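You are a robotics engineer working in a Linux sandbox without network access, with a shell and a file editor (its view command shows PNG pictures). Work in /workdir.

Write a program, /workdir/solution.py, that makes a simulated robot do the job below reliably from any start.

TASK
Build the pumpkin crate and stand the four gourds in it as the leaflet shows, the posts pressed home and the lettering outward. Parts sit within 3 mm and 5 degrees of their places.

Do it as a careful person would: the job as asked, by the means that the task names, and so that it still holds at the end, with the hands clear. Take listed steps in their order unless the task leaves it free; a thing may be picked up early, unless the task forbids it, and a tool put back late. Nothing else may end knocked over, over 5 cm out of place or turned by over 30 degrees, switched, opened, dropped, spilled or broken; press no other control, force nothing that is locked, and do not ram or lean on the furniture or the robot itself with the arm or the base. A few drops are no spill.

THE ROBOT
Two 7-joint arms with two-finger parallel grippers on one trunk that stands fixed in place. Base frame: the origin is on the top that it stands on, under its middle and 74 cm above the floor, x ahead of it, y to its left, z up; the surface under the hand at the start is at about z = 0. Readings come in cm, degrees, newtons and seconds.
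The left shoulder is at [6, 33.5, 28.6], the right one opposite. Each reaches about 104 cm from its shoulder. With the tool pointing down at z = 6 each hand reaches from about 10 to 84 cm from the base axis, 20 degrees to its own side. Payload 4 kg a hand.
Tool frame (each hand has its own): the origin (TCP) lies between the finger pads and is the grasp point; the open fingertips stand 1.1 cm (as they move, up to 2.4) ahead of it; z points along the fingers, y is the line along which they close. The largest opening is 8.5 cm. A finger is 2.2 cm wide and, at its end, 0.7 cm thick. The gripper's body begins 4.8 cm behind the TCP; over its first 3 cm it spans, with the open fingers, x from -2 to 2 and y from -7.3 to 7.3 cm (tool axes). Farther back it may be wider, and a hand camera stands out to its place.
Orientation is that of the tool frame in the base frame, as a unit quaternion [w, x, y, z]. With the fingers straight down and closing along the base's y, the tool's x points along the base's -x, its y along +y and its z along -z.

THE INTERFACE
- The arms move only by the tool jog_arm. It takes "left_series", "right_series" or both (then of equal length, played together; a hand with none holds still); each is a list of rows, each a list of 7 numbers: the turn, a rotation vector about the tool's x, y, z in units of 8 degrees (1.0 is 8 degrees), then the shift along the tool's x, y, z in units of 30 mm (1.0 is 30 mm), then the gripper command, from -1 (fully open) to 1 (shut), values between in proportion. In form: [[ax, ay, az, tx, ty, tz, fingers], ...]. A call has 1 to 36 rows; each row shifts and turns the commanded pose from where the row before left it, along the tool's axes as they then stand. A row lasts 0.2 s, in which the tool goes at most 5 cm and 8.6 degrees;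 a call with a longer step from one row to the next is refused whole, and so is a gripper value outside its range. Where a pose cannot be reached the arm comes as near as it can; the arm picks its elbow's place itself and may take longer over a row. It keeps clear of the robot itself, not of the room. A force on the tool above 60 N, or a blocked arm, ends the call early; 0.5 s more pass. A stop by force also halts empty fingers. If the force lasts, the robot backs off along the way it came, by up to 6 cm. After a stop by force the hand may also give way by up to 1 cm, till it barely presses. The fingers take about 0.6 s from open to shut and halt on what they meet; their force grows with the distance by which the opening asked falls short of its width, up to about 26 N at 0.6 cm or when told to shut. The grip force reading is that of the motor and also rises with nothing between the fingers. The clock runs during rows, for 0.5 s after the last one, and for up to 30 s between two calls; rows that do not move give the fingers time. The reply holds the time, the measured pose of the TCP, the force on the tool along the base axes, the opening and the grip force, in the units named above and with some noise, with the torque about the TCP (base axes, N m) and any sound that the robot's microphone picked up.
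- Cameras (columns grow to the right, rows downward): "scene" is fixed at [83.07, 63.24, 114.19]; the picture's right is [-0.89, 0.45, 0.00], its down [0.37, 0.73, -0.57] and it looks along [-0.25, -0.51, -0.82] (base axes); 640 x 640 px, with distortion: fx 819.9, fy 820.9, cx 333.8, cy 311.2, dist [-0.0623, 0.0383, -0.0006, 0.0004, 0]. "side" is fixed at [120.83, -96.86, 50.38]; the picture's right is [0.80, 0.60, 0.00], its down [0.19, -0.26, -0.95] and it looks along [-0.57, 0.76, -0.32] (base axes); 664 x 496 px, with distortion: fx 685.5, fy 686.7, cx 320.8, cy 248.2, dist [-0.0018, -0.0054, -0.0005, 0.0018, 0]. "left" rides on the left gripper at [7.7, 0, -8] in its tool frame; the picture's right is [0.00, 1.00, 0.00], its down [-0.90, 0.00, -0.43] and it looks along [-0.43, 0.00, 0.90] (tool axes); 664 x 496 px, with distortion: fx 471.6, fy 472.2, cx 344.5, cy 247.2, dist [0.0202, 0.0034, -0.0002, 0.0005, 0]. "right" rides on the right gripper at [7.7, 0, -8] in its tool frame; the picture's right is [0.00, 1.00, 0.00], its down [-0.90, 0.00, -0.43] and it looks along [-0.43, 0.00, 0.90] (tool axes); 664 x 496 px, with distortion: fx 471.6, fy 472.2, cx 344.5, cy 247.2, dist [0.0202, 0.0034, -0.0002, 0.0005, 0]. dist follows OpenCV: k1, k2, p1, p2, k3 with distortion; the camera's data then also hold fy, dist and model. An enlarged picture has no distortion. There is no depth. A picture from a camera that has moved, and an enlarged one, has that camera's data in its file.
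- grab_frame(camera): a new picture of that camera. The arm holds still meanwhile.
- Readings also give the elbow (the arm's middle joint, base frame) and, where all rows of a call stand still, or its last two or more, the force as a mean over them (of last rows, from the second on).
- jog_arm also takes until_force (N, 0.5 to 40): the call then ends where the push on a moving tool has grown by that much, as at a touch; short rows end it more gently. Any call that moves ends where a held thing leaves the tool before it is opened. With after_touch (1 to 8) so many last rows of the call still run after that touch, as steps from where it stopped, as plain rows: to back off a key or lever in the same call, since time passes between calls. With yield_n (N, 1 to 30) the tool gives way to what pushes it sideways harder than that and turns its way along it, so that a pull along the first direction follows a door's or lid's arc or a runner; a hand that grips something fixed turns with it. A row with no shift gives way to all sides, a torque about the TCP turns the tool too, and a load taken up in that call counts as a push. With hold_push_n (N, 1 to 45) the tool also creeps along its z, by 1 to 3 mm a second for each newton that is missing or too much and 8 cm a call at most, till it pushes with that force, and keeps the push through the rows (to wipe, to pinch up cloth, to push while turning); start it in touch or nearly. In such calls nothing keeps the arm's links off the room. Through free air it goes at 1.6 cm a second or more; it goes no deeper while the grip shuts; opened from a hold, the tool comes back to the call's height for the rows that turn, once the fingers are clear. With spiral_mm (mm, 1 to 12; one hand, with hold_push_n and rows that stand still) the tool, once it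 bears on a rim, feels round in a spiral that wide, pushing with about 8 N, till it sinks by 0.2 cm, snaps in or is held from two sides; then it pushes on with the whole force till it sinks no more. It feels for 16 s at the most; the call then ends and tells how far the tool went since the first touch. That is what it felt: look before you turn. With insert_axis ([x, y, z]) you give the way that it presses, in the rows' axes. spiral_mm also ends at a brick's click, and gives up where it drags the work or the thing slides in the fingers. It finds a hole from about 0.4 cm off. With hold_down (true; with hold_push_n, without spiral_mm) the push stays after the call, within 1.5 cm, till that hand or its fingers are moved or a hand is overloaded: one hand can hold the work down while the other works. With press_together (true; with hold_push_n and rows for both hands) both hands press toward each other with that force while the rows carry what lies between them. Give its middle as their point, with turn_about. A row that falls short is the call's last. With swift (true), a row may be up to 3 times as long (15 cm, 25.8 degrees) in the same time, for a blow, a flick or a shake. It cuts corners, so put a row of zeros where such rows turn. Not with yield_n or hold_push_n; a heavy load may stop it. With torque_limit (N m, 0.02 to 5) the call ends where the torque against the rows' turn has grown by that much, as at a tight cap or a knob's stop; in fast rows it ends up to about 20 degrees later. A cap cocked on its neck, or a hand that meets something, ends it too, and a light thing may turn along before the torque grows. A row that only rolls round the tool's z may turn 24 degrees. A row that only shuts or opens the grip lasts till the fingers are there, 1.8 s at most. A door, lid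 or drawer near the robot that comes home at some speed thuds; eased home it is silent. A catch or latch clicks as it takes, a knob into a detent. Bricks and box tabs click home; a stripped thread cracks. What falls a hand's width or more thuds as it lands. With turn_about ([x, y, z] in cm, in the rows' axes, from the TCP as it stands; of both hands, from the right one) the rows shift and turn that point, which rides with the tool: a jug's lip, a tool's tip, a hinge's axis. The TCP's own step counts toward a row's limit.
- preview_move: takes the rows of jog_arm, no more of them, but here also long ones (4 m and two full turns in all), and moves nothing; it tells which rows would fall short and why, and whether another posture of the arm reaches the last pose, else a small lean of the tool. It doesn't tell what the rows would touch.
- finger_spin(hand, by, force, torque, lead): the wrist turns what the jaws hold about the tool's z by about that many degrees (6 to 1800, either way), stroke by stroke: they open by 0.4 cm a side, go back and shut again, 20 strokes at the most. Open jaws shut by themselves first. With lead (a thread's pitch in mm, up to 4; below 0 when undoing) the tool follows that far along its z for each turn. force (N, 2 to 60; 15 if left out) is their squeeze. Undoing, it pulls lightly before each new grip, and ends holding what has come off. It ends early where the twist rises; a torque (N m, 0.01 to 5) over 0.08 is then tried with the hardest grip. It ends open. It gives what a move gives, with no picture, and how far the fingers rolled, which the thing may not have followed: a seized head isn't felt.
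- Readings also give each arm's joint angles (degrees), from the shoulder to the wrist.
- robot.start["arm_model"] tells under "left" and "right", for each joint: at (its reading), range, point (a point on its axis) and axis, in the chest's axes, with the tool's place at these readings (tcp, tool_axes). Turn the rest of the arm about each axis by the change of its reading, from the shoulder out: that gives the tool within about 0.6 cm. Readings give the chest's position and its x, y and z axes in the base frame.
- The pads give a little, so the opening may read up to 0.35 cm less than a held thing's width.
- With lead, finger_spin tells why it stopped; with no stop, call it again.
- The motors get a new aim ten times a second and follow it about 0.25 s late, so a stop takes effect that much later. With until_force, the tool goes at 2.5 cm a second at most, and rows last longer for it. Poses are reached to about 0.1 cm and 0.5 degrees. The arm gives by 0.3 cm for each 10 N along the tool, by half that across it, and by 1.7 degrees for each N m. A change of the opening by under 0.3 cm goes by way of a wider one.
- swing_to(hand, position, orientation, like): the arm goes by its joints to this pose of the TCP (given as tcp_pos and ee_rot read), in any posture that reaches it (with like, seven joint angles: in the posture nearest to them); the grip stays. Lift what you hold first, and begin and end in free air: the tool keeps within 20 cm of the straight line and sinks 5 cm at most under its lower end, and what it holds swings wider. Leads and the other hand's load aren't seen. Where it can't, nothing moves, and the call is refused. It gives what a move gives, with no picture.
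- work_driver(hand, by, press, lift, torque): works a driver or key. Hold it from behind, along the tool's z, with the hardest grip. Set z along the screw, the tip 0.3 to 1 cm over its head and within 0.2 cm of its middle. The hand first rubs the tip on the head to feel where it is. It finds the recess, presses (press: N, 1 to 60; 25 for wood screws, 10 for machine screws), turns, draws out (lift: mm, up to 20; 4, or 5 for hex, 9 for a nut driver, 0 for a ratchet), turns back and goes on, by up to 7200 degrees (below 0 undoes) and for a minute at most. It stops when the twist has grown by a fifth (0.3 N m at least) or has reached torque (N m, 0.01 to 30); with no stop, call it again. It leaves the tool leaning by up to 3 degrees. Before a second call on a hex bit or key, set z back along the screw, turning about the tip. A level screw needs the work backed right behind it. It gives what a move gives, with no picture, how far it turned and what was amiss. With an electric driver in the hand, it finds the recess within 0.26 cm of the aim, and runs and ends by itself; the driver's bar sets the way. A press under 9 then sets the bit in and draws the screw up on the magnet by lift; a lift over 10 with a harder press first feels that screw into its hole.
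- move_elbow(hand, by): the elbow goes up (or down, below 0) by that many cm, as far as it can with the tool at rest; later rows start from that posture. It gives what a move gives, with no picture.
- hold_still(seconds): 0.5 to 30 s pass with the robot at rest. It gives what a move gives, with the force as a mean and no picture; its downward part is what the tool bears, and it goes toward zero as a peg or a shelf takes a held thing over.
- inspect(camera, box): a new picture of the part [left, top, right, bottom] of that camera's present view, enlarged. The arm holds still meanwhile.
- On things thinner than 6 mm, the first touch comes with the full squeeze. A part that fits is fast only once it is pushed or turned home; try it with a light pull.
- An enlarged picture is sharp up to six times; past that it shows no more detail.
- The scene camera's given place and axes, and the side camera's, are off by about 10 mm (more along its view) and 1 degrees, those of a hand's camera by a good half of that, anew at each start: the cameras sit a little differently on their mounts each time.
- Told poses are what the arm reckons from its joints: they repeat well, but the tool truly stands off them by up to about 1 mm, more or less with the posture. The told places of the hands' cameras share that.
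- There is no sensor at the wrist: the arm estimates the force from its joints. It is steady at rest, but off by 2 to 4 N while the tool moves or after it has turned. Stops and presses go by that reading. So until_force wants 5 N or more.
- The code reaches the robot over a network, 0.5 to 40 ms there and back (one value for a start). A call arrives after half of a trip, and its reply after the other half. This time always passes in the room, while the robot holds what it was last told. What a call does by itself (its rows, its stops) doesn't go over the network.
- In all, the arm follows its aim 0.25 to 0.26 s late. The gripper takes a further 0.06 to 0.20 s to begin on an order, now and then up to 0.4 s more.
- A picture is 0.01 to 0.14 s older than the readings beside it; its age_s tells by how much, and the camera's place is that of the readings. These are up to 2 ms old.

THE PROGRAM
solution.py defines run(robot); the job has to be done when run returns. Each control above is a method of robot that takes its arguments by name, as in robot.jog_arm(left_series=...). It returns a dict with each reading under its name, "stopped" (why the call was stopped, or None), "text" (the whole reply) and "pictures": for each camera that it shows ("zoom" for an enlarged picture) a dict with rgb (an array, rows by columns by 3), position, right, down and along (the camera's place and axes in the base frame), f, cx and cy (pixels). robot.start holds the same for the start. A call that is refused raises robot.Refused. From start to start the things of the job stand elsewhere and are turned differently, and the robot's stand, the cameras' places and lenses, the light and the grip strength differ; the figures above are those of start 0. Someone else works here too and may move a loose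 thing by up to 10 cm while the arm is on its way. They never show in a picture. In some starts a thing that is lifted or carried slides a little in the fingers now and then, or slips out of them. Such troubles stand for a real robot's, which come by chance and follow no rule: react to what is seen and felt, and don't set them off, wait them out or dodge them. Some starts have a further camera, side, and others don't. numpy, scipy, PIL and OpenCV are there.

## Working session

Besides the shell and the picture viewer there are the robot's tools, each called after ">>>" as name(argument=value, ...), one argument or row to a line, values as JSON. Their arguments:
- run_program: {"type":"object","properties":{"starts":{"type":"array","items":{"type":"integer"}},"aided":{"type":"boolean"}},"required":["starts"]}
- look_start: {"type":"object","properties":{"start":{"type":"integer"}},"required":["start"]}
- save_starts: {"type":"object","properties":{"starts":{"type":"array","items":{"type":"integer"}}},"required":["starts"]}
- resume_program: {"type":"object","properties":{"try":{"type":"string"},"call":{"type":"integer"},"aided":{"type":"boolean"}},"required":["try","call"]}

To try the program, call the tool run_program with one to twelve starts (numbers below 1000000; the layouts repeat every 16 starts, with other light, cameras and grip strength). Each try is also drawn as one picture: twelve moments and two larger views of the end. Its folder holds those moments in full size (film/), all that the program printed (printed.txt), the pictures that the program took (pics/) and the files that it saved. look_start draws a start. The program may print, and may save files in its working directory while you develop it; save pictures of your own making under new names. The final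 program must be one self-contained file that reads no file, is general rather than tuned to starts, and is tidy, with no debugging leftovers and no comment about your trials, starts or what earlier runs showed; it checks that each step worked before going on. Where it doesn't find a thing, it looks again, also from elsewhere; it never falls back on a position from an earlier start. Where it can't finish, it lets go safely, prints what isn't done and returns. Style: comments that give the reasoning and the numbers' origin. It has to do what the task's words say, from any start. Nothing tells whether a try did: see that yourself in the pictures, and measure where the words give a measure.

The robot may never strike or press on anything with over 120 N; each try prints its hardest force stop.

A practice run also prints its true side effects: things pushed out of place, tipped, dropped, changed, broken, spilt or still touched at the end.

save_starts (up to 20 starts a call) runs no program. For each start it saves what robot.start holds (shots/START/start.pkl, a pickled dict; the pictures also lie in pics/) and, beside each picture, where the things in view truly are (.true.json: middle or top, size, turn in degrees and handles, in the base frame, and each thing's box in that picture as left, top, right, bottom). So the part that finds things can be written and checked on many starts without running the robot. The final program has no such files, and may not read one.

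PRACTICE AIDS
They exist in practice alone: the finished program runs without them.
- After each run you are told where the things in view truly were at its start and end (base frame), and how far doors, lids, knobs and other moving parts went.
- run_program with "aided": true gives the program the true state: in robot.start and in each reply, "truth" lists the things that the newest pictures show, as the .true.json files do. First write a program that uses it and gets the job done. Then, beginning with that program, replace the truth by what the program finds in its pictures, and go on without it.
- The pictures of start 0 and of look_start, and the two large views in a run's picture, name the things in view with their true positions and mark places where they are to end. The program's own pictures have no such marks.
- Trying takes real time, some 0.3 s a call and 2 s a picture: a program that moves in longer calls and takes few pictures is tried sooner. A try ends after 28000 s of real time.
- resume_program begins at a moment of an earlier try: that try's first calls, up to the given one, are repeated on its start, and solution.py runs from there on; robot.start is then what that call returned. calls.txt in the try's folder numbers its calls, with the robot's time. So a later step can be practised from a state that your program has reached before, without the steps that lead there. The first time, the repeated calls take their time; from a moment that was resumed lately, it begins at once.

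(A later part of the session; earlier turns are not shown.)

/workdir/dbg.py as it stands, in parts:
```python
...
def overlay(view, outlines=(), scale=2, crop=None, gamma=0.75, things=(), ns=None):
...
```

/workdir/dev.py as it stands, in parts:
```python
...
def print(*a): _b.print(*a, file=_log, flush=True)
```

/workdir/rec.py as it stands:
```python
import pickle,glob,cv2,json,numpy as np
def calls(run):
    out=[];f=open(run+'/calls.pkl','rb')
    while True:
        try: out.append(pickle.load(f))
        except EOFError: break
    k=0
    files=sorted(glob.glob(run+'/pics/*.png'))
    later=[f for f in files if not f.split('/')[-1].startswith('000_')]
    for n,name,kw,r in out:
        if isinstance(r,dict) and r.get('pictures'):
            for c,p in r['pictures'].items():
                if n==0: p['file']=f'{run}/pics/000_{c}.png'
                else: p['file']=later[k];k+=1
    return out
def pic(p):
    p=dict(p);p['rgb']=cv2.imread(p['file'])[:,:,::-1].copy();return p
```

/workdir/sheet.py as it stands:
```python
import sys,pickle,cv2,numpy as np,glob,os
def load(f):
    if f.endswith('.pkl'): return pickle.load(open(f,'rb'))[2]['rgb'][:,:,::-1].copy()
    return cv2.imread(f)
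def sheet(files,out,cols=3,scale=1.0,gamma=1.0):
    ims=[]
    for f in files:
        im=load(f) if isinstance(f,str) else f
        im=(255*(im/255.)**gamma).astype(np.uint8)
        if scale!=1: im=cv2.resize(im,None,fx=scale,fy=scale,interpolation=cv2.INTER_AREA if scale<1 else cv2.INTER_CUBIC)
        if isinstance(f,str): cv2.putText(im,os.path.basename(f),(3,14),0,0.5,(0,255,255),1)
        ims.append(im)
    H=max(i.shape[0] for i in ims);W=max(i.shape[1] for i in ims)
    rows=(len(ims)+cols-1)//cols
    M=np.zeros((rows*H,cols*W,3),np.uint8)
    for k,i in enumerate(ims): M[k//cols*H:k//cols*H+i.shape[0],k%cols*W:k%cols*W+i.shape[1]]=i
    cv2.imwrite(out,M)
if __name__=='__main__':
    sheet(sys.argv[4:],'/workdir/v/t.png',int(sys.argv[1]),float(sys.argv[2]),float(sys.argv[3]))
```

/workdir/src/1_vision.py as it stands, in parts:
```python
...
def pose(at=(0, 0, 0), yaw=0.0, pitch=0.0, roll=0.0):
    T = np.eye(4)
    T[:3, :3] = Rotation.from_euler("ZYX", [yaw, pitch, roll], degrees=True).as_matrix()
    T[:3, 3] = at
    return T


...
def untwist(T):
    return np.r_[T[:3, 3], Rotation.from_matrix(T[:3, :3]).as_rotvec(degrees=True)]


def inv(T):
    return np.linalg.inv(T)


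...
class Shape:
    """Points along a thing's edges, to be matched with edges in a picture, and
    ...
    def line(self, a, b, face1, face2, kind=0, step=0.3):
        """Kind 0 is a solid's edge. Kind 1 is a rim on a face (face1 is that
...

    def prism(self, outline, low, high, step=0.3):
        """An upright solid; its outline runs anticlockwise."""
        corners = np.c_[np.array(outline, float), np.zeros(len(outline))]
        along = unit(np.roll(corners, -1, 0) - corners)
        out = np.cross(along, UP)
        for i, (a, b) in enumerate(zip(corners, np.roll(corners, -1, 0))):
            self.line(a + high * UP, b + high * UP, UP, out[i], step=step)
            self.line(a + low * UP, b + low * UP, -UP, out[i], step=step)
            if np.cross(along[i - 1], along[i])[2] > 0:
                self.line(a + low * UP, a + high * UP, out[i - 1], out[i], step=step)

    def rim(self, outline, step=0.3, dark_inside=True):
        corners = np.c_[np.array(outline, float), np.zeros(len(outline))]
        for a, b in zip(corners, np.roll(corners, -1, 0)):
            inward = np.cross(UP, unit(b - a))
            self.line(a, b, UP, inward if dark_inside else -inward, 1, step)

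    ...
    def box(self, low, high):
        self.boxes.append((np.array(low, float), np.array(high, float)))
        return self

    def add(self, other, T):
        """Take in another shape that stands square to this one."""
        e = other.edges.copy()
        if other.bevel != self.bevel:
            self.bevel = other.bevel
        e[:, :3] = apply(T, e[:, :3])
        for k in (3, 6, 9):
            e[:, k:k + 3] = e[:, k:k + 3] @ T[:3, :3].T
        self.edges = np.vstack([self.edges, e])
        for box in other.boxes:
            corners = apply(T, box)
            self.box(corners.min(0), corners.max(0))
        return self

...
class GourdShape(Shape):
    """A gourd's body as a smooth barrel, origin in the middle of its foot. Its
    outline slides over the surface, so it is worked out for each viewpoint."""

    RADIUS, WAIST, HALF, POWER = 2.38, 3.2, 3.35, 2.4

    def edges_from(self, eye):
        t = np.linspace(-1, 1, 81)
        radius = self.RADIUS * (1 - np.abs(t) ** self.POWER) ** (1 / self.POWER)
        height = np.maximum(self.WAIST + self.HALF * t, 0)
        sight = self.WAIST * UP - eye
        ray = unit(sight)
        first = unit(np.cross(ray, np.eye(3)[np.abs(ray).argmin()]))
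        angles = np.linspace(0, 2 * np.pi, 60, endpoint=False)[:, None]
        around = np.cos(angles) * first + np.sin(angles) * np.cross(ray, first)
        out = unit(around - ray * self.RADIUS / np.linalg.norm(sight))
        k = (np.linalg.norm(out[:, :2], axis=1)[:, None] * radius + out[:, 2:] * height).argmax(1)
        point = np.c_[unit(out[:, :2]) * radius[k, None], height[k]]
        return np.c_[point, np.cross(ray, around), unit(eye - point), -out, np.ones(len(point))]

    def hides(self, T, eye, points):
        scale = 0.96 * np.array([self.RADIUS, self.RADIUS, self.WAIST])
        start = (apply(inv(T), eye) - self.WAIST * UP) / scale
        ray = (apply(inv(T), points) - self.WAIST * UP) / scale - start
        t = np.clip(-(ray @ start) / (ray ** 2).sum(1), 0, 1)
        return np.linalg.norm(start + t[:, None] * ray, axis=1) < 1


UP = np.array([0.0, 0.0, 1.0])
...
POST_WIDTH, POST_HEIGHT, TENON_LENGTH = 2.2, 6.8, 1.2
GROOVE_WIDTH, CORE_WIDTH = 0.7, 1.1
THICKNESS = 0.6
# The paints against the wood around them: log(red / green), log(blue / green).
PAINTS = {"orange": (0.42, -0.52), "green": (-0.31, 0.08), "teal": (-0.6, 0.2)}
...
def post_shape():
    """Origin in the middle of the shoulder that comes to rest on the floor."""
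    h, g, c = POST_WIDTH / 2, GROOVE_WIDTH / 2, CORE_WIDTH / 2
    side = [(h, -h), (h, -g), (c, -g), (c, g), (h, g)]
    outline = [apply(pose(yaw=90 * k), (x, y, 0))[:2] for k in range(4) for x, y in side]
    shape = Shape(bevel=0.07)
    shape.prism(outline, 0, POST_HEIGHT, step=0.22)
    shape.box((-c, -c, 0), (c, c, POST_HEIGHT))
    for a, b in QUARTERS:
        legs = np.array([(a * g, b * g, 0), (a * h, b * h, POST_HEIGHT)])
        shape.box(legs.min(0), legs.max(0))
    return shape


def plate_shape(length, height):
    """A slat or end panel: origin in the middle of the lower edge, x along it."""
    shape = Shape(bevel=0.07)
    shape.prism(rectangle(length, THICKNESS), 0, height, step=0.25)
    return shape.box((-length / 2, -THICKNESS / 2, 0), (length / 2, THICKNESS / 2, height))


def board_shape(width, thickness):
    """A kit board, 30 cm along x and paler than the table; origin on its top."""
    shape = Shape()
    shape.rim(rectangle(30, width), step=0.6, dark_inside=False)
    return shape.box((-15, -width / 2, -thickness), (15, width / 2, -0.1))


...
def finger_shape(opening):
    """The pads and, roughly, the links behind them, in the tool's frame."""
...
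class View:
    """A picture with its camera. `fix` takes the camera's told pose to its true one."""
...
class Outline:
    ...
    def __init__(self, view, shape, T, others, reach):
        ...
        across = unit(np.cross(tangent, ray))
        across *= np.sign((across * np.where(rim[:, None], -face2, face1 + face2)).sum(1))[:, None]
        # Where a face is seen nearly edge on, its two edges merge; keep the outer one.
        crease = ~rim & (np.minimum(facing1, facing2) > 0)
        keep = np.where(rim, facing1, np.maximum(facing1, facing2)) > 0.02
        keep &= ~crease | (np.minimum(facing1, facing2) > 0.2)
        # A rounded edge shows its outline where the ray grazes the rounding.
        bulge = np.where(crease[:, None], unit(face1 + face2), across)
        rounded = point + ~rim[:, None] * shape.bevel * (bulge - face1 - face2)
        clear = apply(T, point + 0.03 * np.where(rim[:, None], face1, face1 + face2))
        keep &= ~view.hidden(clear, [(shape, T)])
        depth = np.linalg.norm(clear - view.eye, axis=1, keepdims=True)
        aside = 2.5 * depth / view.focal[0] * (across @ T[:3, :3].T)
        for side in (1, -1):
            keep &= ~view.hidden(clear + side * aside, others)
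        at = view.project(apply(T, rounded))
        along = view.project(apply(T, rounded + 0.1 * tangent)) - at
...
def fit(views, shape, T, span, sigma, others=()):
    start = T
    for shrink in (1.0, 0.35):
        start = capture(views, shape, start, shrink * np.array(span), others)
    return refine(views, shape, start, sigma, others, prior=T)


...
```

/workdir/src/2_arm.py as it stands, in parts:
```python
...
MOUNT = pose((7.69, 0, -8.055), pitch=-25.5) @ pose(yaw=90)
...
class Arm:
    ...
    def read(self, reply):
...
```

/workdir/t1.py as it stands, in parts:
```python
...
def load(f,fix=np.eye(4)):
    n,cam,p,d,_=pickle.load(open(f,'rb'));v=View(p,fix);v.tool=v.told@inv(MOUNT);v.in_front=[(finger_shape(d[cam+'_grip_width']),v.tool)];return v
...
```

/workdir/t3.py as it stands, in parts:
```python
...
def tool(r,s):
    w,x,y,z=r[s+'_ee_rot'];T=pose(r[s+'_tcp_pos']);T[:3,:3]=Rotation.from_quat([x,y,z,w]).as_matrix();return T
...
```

View /workdir/start0/pics/000_scene.png

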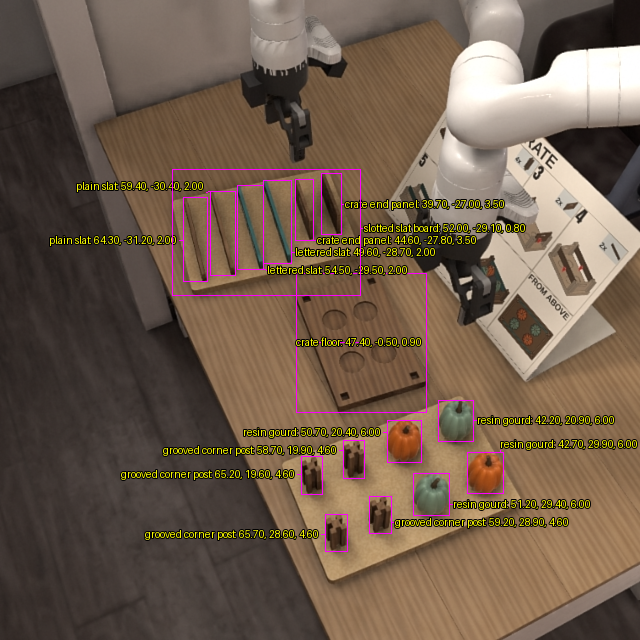

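View /workdir/v/leaf.png

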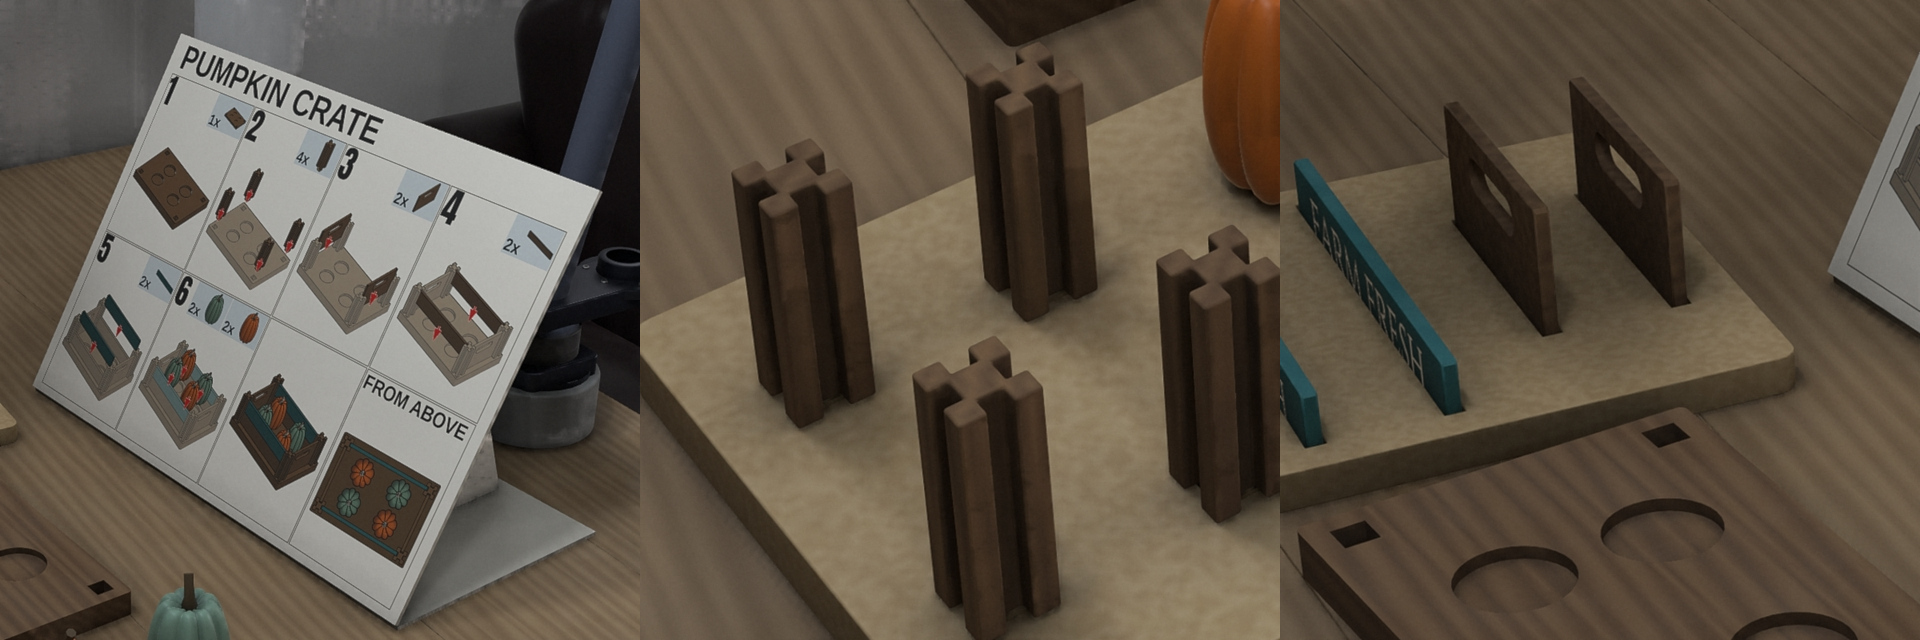

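```bash
cd /workdir && cat e4.py; ls runs/006_start0/pics | head -50; cat runs/006_start0/printed.txt | head -60; ls shots/0 shots/0/pics
```

```text
def run(robot):
    L,R=Arm(robot,'left'),Arm(robot,'right')
    for a in (L,R): a.swing(hand_pose((42,a.sign*34,33),0,10),(0,15,0,90,0,70,-10))
    a=R
    out=[]
    for k in range(12):
        G=hand_pose((50,-25,20),80+.1*k)
        a.move(G@pose(yaw=3),settle=0); a.move(G)
        out.append(round(heading(a.T),2))
    print('from below',out);out=[]
    for k in range(12):
        G=hand_pose((50,-25,20),80+.1*k)
        a.move(G@pose(yaw=-3),settle=0); a.move(G)
        out.append(round(heading(a.T),2))
    print('from above',out);out=[]
    for k in range(14):
        G=hand_pose((50+.02*k,-25,20),80)
        a.move(shifted(G,(0,0,1)),G)
        out.append(a.T[0,3])
    print('x',np.array(out))
    def zoom(a,P,half):
        v=View(dict(robot.start['pictures'][a.side])); v.camera=a.T@MOUNT
        c=v.project(np.array([P]))[0]; h=471*half/np.linalg.norm(P-v.eye)
        box=np.clip([c[0]-h,c[1]-h*.75,c[0]+h,c[1]+h*.75],0,[664,496,664,496])
        robot.inspect(camera=a.side,box=[int(b) for b in box])
    L.move(hand_pose((58,8,14),-0,0))
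    L.move(hand_pose((58,0,20),90,-50))
    for (x,y,top,name) in [(64.3,-31.2,3.5,'plain'),(44.6,-27.8,6.5,'panel')]:
        S=pose((x,y,top),80)
        a.grip(2.5)
        a.move(hand_pose(apply(S,(2,0,7)),80)); a.look()
        a.move(hand_pose(apply(S,(2,0,.6)),80),step=1.5); a.look()
        a.grip(0); print(name,a.opening); a.look()
        a.move(shifted(a.aim,(0,0,2)),step=.5); a.move(shifted(a.aim,(0,0,8))); a.look()
        back=a.aim
        a.move(hand_pose((58,-22,13),20)); a.look()
        L.look(); zoom(L,apply(a.T,(-2-(9.2 if name=='plain' else 5.2),0,2 if name=='plain' else 5)),2.5); zoom(L,apply(a.T,(-2+(9.2 if name=='plain' else 5.2),0,2 if name=='plain' else 5)),2.5)
        a.move(back); a.move(shifted(a.aim,(0,0,-8.5))); a.move(shifted(a.aim,(0,0,-1.6)),step=.3,settle=0,until_force=8); print(a.text)
        a.grip(2.5); a.move(shifted(a.aim,(0,0,12)))
000_left.json
000_left.png
000_right.json
000_right.png
000_scene.json
000_scene.png
000_side.json
000_side.png
084_right.json
084_right.png
087_right.json
087_right.png
089_right.json
089_right.png
092_right.json
092_right.png
095_right.json
095_right.png
096_left.json
096_left.png
097_zoom.json
097_zoom.png
098_zoom.json
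098_zoom.png
107_right.json
107_right.png
110_right.json
110_right.png
112_right.json
112_right.png
115_right.json
115_right.png
118_right.json
118_right.png
119_left.json
119_left.png
120_zoom.json
120_zoom.png
121_zoom.json
121_zoom.png
shots/0:
pics
start.pkl

shots/0/pics:
000_left.json
000_left.png
000_left.true.json
000_right.json
000_right.png
000_right.true.json
000_scene.json
000_scene.png
000_scene.true.json
000_side.json
000_side.png
000_side.true.json
```

```bash
cd /workdir && python sheet.py 4 0.72 0.7 runs/006_start0/pics/{084,087,089,095,107,110,112,118}_right.png; ls runs/004_start0/pics/*.png
```

```text
runs/004_start0/pics/000_left.png
runs/004_start0/pics/000_right.png
runs/004_start0/pics/000_scene.png
runs/004_start0/pics/000_side.png
runs/004_start0/pics/040_left.png
runs/004_start0/pics/041_zoom.png
runs/004_start0/pics/043_left.png
runs/004_start0/pics/044_zoom.png
runs/004_start0/pics/047_left.png
runs/004_start0/pics/050_left.png
runs/004_start0/pics/053_left.png
runs/004_start0/pics/054_zoom.png
runs/004_start0/pics/055_zoom.png
runs/004_start0/pics/059_right.png
runs/004_start0/pics/061_right.png
```

View /workdir/v/t.png

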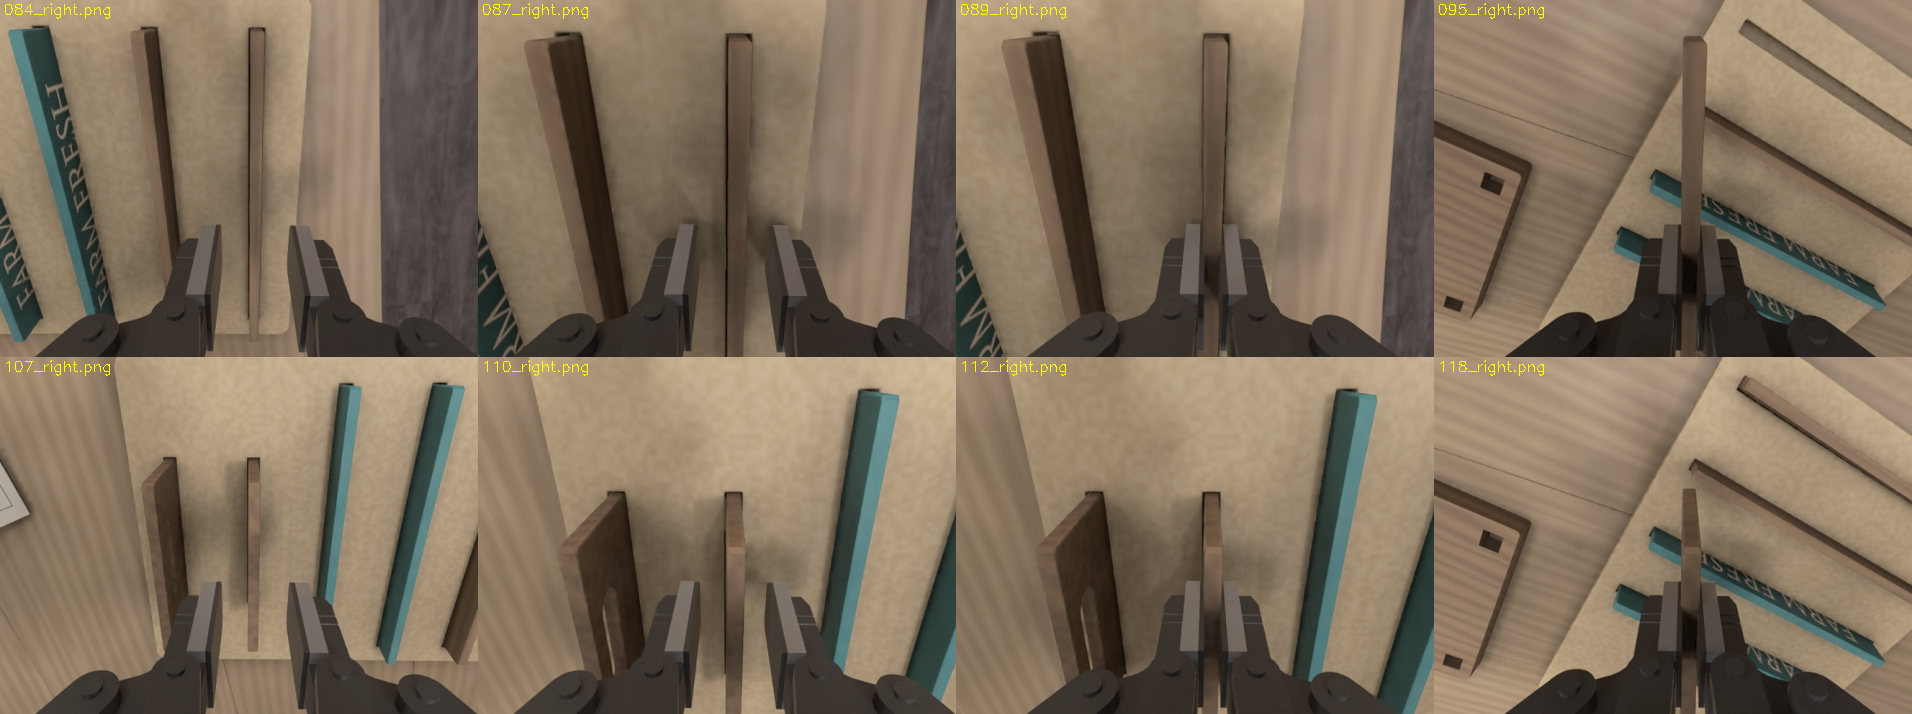

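```bash
cd /workdir && python sheet.py 4 0.72 0.7 runs/004_start0/pics/{040_left,043_left,047_left,050_left,053_left,054_zoom,055_zoom,059_right}.png; cat e3.py; cat shots/0/pics/000_scene.true.json | head -c 1500
```

```text
def run(robot):
    arms={s:Arm(robot,s) for s in ('left','right')}
    def show(a,tag):
        d=untwist(a.T@inv(a.aim)); print(tag,a.side,a.T[:3,3]-a.aim[:3,3],d[3:],a.force,a.joints,a.stopped)
    for a in arms.values():
        a.swing(hand_pose((42,a.sign*34,33),0,10),(0,15,0,90,0,70,-10)); show(a,'swing')
    F=floor_shape(SOCKETS)
    for a in arms.values():
        a.move(hand_pose((48,a.sign*14,35),0,25)); show(a,'over'); v=a.look()
        if a.side=='left': print({k:v for k,v in robot.last.items() if k!='pictures'})
        T=search_flat(v,F,1.8,(33,60,-20,20),np.arange(0,180,2)); c=T[:2,3]; print(untwist(T))
        for yaw,z,out,side in [(-80,20,4,0),(0,14,1,0),(0,22,4,-6),(0,22,4,6),(80,20,4,0)]:
            a.move(hand_pose(apply(pose((*c,z),yaw),(out,side,0)),yaw)); show(a,'cal'); a.look()
        if a.side=='right':
            rng=np.random.default_rng(0)
            for k in range(10):
                G=hand_pose((c[0]+rng.normal()*.1,c[1]+rng.normal()*.1,14),80+rng.normal()*.3)
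                a.move(shifted(G,(0,0,1.5))); show(a,'  up')
                a.move(G,step=[.3,.75][k%2]); show(a,'down')
        a.move(hand_pose((50,a.sign*29,35),0,25)); show(a,'board'); a.look()
        a.move(hand_pose((56,a.sign*29,20),0,0)); show(a,'board'); a.look()
        a.move(hand_pose((42,a.sign*36,33),0,10)); show(a,'park')
{"time_s": 0.0, "things": [{"name": "crate floor", "centre": [47.4, -0.5, 0.9], "size": [22.6, 14.6, 1.8], "yaw": 83.0, "tilt": 0, "foot_top_z": [0.0, 1.8], "box": [296, 273, 426, 412]}, {"name": "plain slat", "centre": [64.3, -31.2, 2.0], "size": [18.4, 0.6, 3.0], "yaw": 80.0, "tilt": 0, "foot_top_z": [0.5, 3.5], "box": [183, 197, 207, 281]}, {"name": "lettered slat", "centre": [54.5, -29.5, 2.0], "size": [18.4, 0.6, 3.0], "yaw": 80.0, "tilt": 0, "foot_top_z": [0.5, 3.5], "box": [237, 185, 263, 269]}, {"name": "crate end panel", "centre": [44.6, -27.8, 3.5], "size": [10.4, 0.6, 6.0], "yaw": 80.0, "tilt": 0, "foot_top_z": [0.5, 6.5], "box": [295, 179, 313, 240]}, {"name": "plain slat", "centre": [59.4, -30.4, 2.0], "size": [18.4, 0.6, 3.0], "yaw": 80.0, "tilt": 0, "foot_top_z": [0.5, 3.5], "box": [210, 191, 235, 275]}, {"name": "lettered slat", "centre": [49.6, -28.7, 2.0], "size": [18.4, 0.6, 3.0], "yaw": 80.0, "tilt": 0, "foot_top_z": [0.5, 3.5], "box": [263, 180, 291, 263]}, {"name": "crate end panel", "centre": [39.7, -27.0, 3.5], "size": [10.4, 0.6, 6.0], "yaw": 80.0, "tilt": 0, "foot_top_z": [0.5, 6.5], "box": [321, 173, 341, 234]}, {"name": "resin gourd", "centre": [50.7, 20.4, 6.0], "size": [4.9, 4.9, 8.3], "yaw": 87.0, "tilt": 0, "foot_top_z": [1.8, 10.1], "box": [387, 420, 421, 462]}, {"name": "resin gourd", "centre": [51.2, 29.4, 6.0], "size": [4.9, 4.9, 8.3], "yaw": 157.0, "tilt": 0, "foot_top_z": [1.8, 10.1], "box": [413, 473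, 449, 515]}, {"name": "resin gourd", 
```

View /workdir/v/t.png

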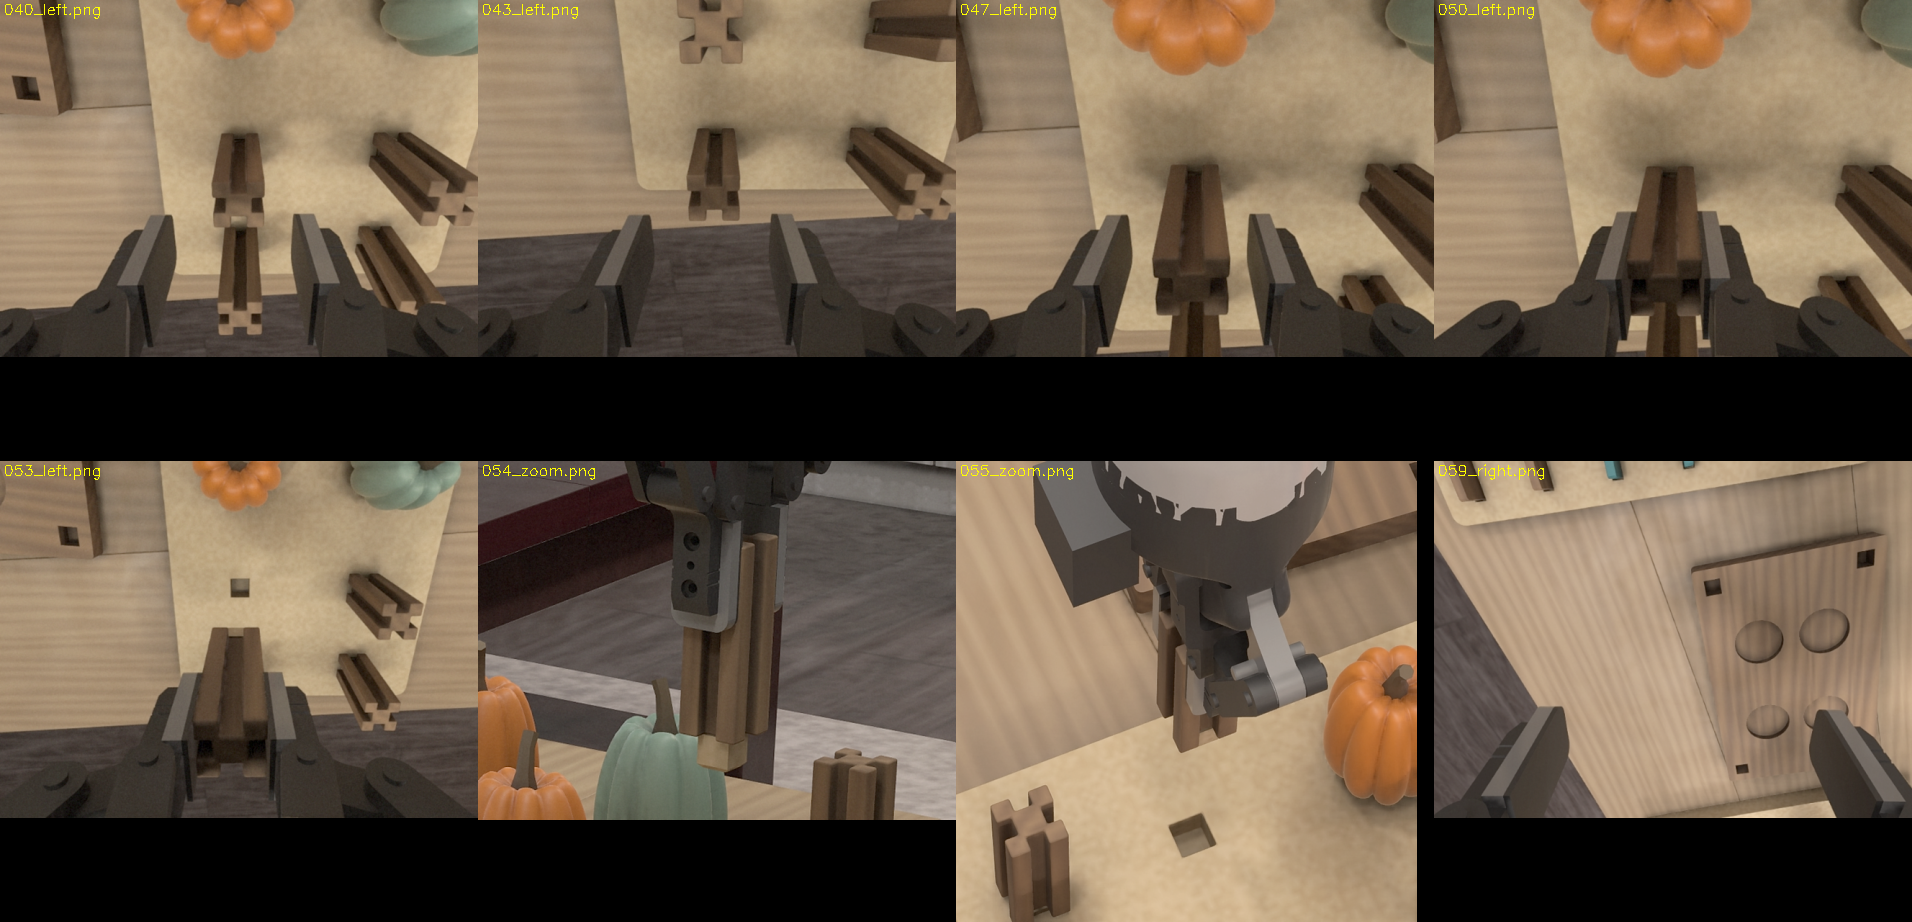

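```bash
cd /workdir && sed -i 's/RADIUS, WAIST, HALF, POWER = 2.38, 3.2, 3.35, 2.4/RADIUS, WAIST, HALF, POWER = 2.31, 3.3, 3.7, 2.44/' src/1_vision.py && cat > t6.py <<'E'
from t3 import *
import pickle,sheet,dbg
C=rec.calls('runs/006_start0');fix=pickle.load(open('v/fix_005_start0_right.pkl','rb'))
vs=[]
for n,name,kw,r in C:
    if name=='grab_frame' and kw['camera']=='right':
        v=View(rec.pic(r['pictures']['right']),fix);v.tool=v.told@inv(MOUNT);v.in_front=[(finger_shape(last['right_grip_width']),v.tool)];vs.append(v)
    elif name=='jog_arm': last=r
SB=board_shape(21.5,1.5);B=pose((52,-29.1,1.5),-10)
SL,PA=plate_shape(18.4,3),plate_shape(10.4,6)
ims=[]
for k0,S,T in [(0,SL,pose((64.3,-31.2,.5),80)),(5,PA,pose((44.6,-27.8,.5),80))]:
    T0=T
    for k in (0,1,2):
        v=vs[k0+k]
        f=fit([v],S,T,[.5,.5,0,0,0,3] if k==0 else [.2,.2,0,0,0,1],[1,1,0,0,0,3],[(SB,B)]);T=f.T
        print(k,untwist(inv(T0)@f.T),round(f.share,2),f.count,f.error,'in tool',untwist(inv(v.tool@pose(roll=180))@f.T))
        ims.append(dbg.overlay(v,f.outlines,2,crop=30))
    held=inv(v.tool)@T
    for k in (2,3,4):
        v=vs[k0+k]
        f=fit([v],S,v.tool@held,[.5,0,.5,0,4,0],[1,.1,1,0,5,1],[(SB,B)])
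        print('held',k,untwist(inv(held)@inv(v.tool)@f.T),round(f.share,2),f.count,f.error)
        ims.append(dbg.overlay(v,f.outlines,2,crop=30))
sheet.sheet(ims,'v/t.png',12,1)
E
python t6.py
```

```text
0 [ 0.162 -0.077  0.     0.     0.     0.211] 0.96 73 [0.066 0.006 0.    0.    0.    0.062] in tool [-1.788 -0.124 -9.94  -0.107  0.149  0.563]
1 [ 0.162 -0.007  0.     0.     0.     0.195] 0.76 34 [1.    0.007 0.    0.    0.    0.079] in tool [-1.762 -0.069 -3.546 -0.107  0.175  0.543]
2 [0.165 0.108 0.    0.    0.    0.091] 0.92 55 [1.    0.008 0.    0.    0.    0.075] in tool [-1.712  0.055 -3.537 -0.054  0.169  0.253]
held 2 [-0.    -0.023 -0.357 -0.    -0.58   0.102] 0.98 57 [1.    0.016 0.267 0.    2.276 0.131]
held 3 [ 0.169 -0.014 -0.185 -0.    -3.682  0.092] 0.92 58 [0.13  0.014 0.233 0.    2.022 0.121]
held 4 [-0.012  0.003  0.     0.001 -0.168 -0.177] 0.95 57 [0.063 0.015 0.252 0.    2.239 0.136]
0 [0.14  0.012 0.    0.    0.    0.106] 0.95 120 [0.038 0.004 0.    0.    0.    0.071] in tool [ -1.876   0.02  -12.997   0.057   0.109   0.502]
1 [0.026 0.057 0.    0.    0.    0.05 ] 0.88 84 [0.069 0.005 0.    0.    0.    0.083] in tool [-1.988  0.013 -6.548  0.052  0.098  0.445]
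2 [ 0.091  0.094  0.     0.     0.    -0.321] 0.85 56 [0.054 0.009 0.    0.    0.    0.12 ] in tool [-1.93   0.062 -6.556  0.064  0.115  0.08 ]
held 2 [ 0.005 -0.021 -0.36  -0.01  -1.071  0.173] 0.94 58 [0.156 0.018 0.27  0.    1.752 0.205]
held 3 [-0.145 -0.032 -0.263 -0.004 -1.331  0.077] 0.88 35 [0.157 0.04  0.545 0.    1.028 0.205]
held 4 [-0.252 -0.026 -0.484  0.     0.14  -0.011] 1.0 43 [0.158 0.039 0.569 0.    0.997 0.154]
```

View /workdir/v/t.png

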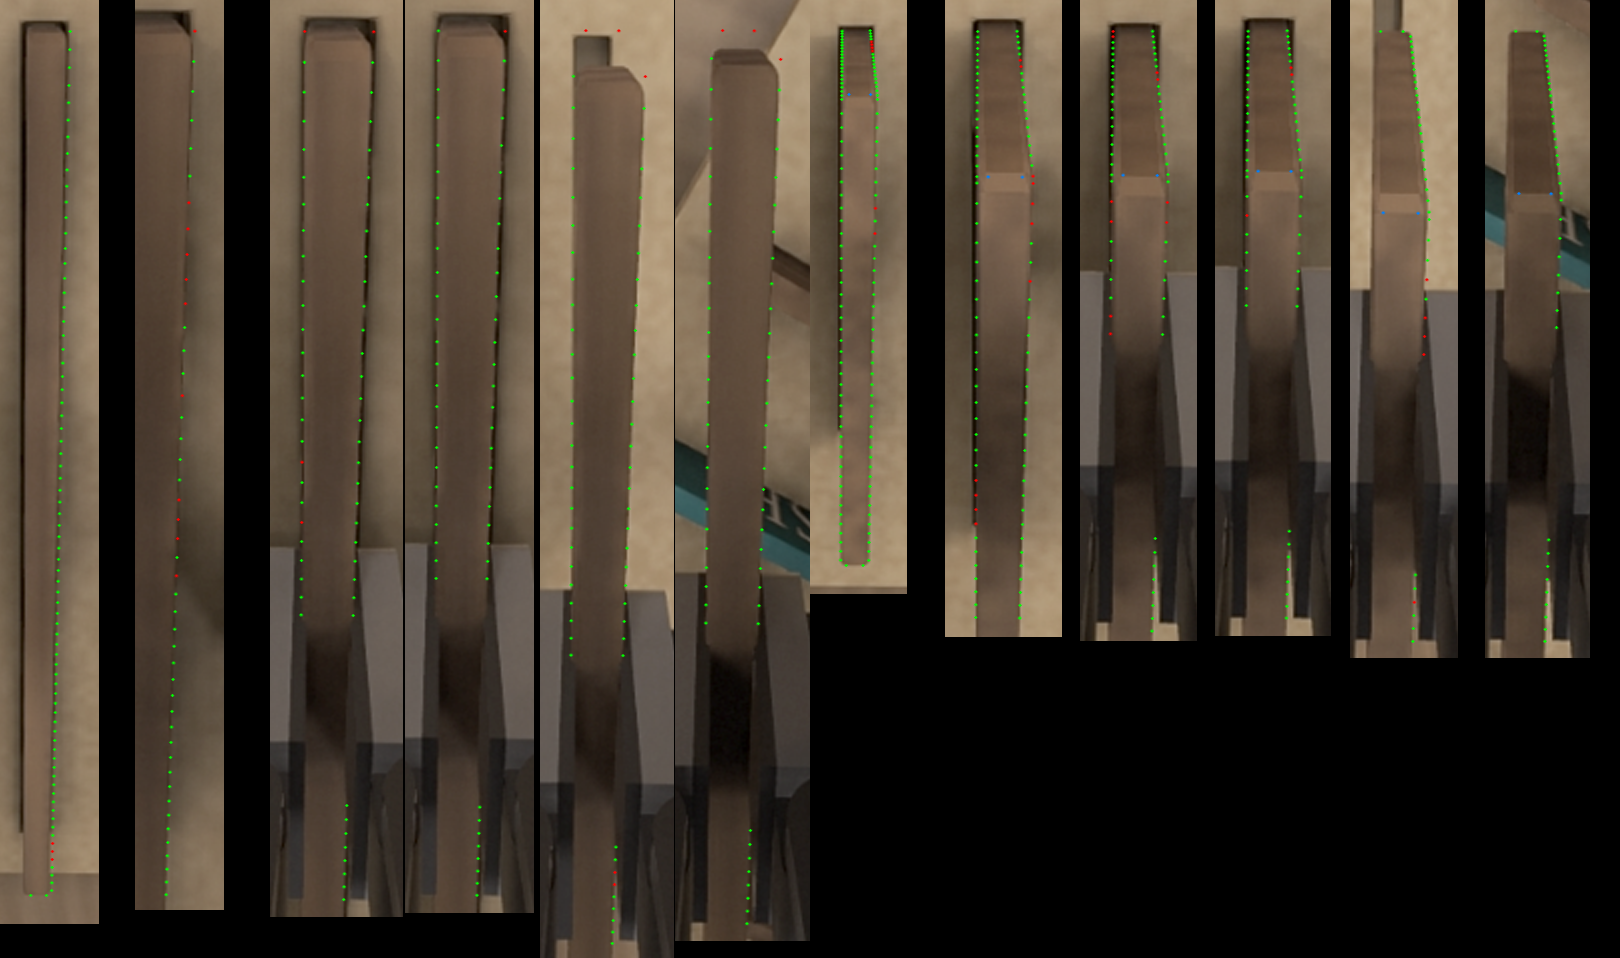

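```bash
cd /workdir && python sheet.py 3 0.9 0.6 runs/006_start0/pics/{096_left,097_zoom,098_zoom,119_left,120_zoom,121_zoom}.png
```

```text
(no output)
```

View /workdir/v/t.png

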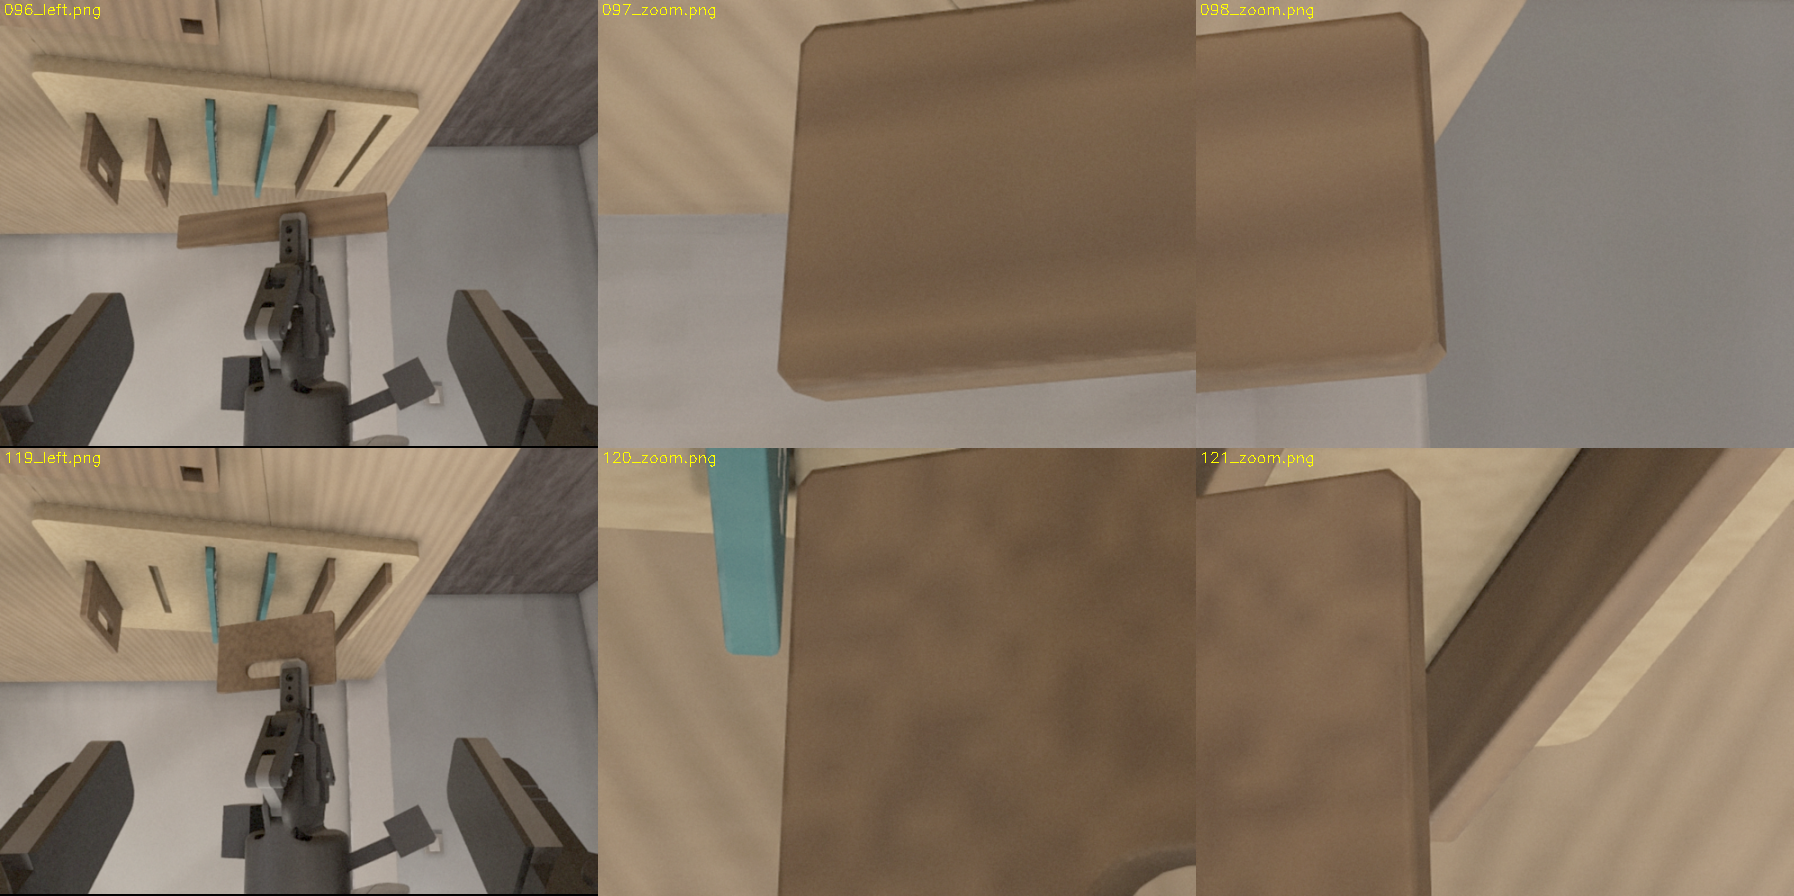

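```bash
cd /workdir && python - <<'E'
import re
s=open('src/1_vision.py').read()
s=s.replace('''    def prism(self, outline, low, high, step=0.3):
        """An upright solid; its outline runs anticlockwise."""''','''    def prism(self, outline, low, high, step, upright_step):
        """An upright solid; its outline runs anticlockwise."""''')
s=s.replace("self.line(a + low * UP, a + high * UP, out[i - 1], out[i], step=step)","self.line(a + low * UP, a + high * UP, out[i - 1], out[i], step=upright_step)")
s=s.replace("shape.prism(outline, 0, POST_HEIGHT, step=0.22)","shape.prism(outline, 0, POST_HEIGHT, 0.15, 0.25)")
old=s[s.index('def plate_shape'):s.index('def board_shape')]
new='''def plate_shape(length, height):
    """A slat or end panel: origin in the middle of the lower edge, x along it."""
    x, c = length / 2, CHAMFER
    flat = Shape(bevel=0.05)
    flat.prism([(c - x, 0), (x - c, 0), (x, c), (x, height - c), (x - c, height), (c - x, height),
                (-x, height - c), (-x, c)], -THICKNESS / 2, THICKNESS / 2, 0.3, 0.07)
    flat.box((-x, c, -THICKNESS / 2), (x, height - c, THICKNESS / 2))
    flat.box((c - x, 0, -THICKNESS / 2), (x - c, height, THICKNESS / 2))
    return Shape().add(flat, pose(roll=90))


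'''
s=s.replace(old,new)
s=s.replace("THICKNESS = 0.6\n","THICKNESS, CHAMFER = 0.6, 0.18\n")
s=s.replace("rounded = point + ~rim[:, None] * shape.bevel * (bulge - face1 - face2)",
"""inward = (face1 + face2) / np.maximum(1 + (face1 * face2).sum(1, keepdims=True), 1)
        rounded = point + ~rim[:, None] * shape.bevel * (bulge - inward)""")
s=s.replace('''        if other.bevel != self.bevel:
            self.bevel = other.bevel
''','''        self.bevel = max(self.bevel, other.bevel)
''')
open('src/1_vision.py','w').write(s)
E
python t6.py
```

```text
0 [ 0.018 -0.076  0.     0.     0.     0.212] 0.97 69 [0.03  0.006 0.    0.    0.    0.065] in tool [-1.932 -0.124 -9.94  -0.107  0.149  0.564]
1 [ 0.206 -0.005  0.     0.     0.     0.193] 0.77 30 [0.014 0.008 0.    0.    0.    0.082] in tool [-1.718 -0.067 -3.546 -0.107  0.175  0.541]
2 [0.348 0.111 0.    0.    0.    0.108] 0.81 42 [0.012 0.008 0.    0.    0.    0.082] in tool [-1.529  0.058 -3.538 -0.054  0.169  0.27 ]
held 2 [ 0.028 -0.025 -0.387 -0.001 -0.717  0.095] 0.89 47 [0.132 0.016 0.272 0.    2.389 0.139]
held 3 [-0.044 -0.009 -0.069 -0.    -2.304  0.008] 0.92 57 [0.01  0.01  0.116 0.    0.368 0.078]
held 4 [-0.061  0.002 -0.015  0.004 -0.082 -0.204] 0.77 48 [0.052 0.011 0.145 0.    0.959 0.092]
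0 [0.037 0.012 0.    0.    0.    0.108] 0.95 99 [0.025 0.005 0.    0.    0.    0.076] in tool [ -1.98    0.019 -12.997   0.057   0.109   0.504]
1 [0.015 0.057 0.    0.    0.    0.052] 0.85 68 [0.016 0.006 0.    0.    0.    0.085] in tool [-1.999  0.013 -6.548  0.052  0.098  0.447]
2 [0.017 0.052 0.    0.    0.    0.096] 0.9 43 [0.016 0.052 0.    0.    0.    0.598] in tool [-2.003  0.021 -6.556  0.064  0.115  0.497]
held 2 [ 0.025  0.003  0.007 -0.012 -0.152 -0.034] 0.9 45 [0.147 0.04  0.314 0.    1.819 0.466]
held 3 [-0.111  0.004 -0.531 -0.003 -1.095 -0.297] 0.9 38 [0.142 0.037 0.527 0.    0.931 0.188]
held 4 [-0.101  0.016 -0.482  0.    -0.987 -0.361] 0.98 42 [0.152 0.038 0.544 0.    0.964 0.158]
```

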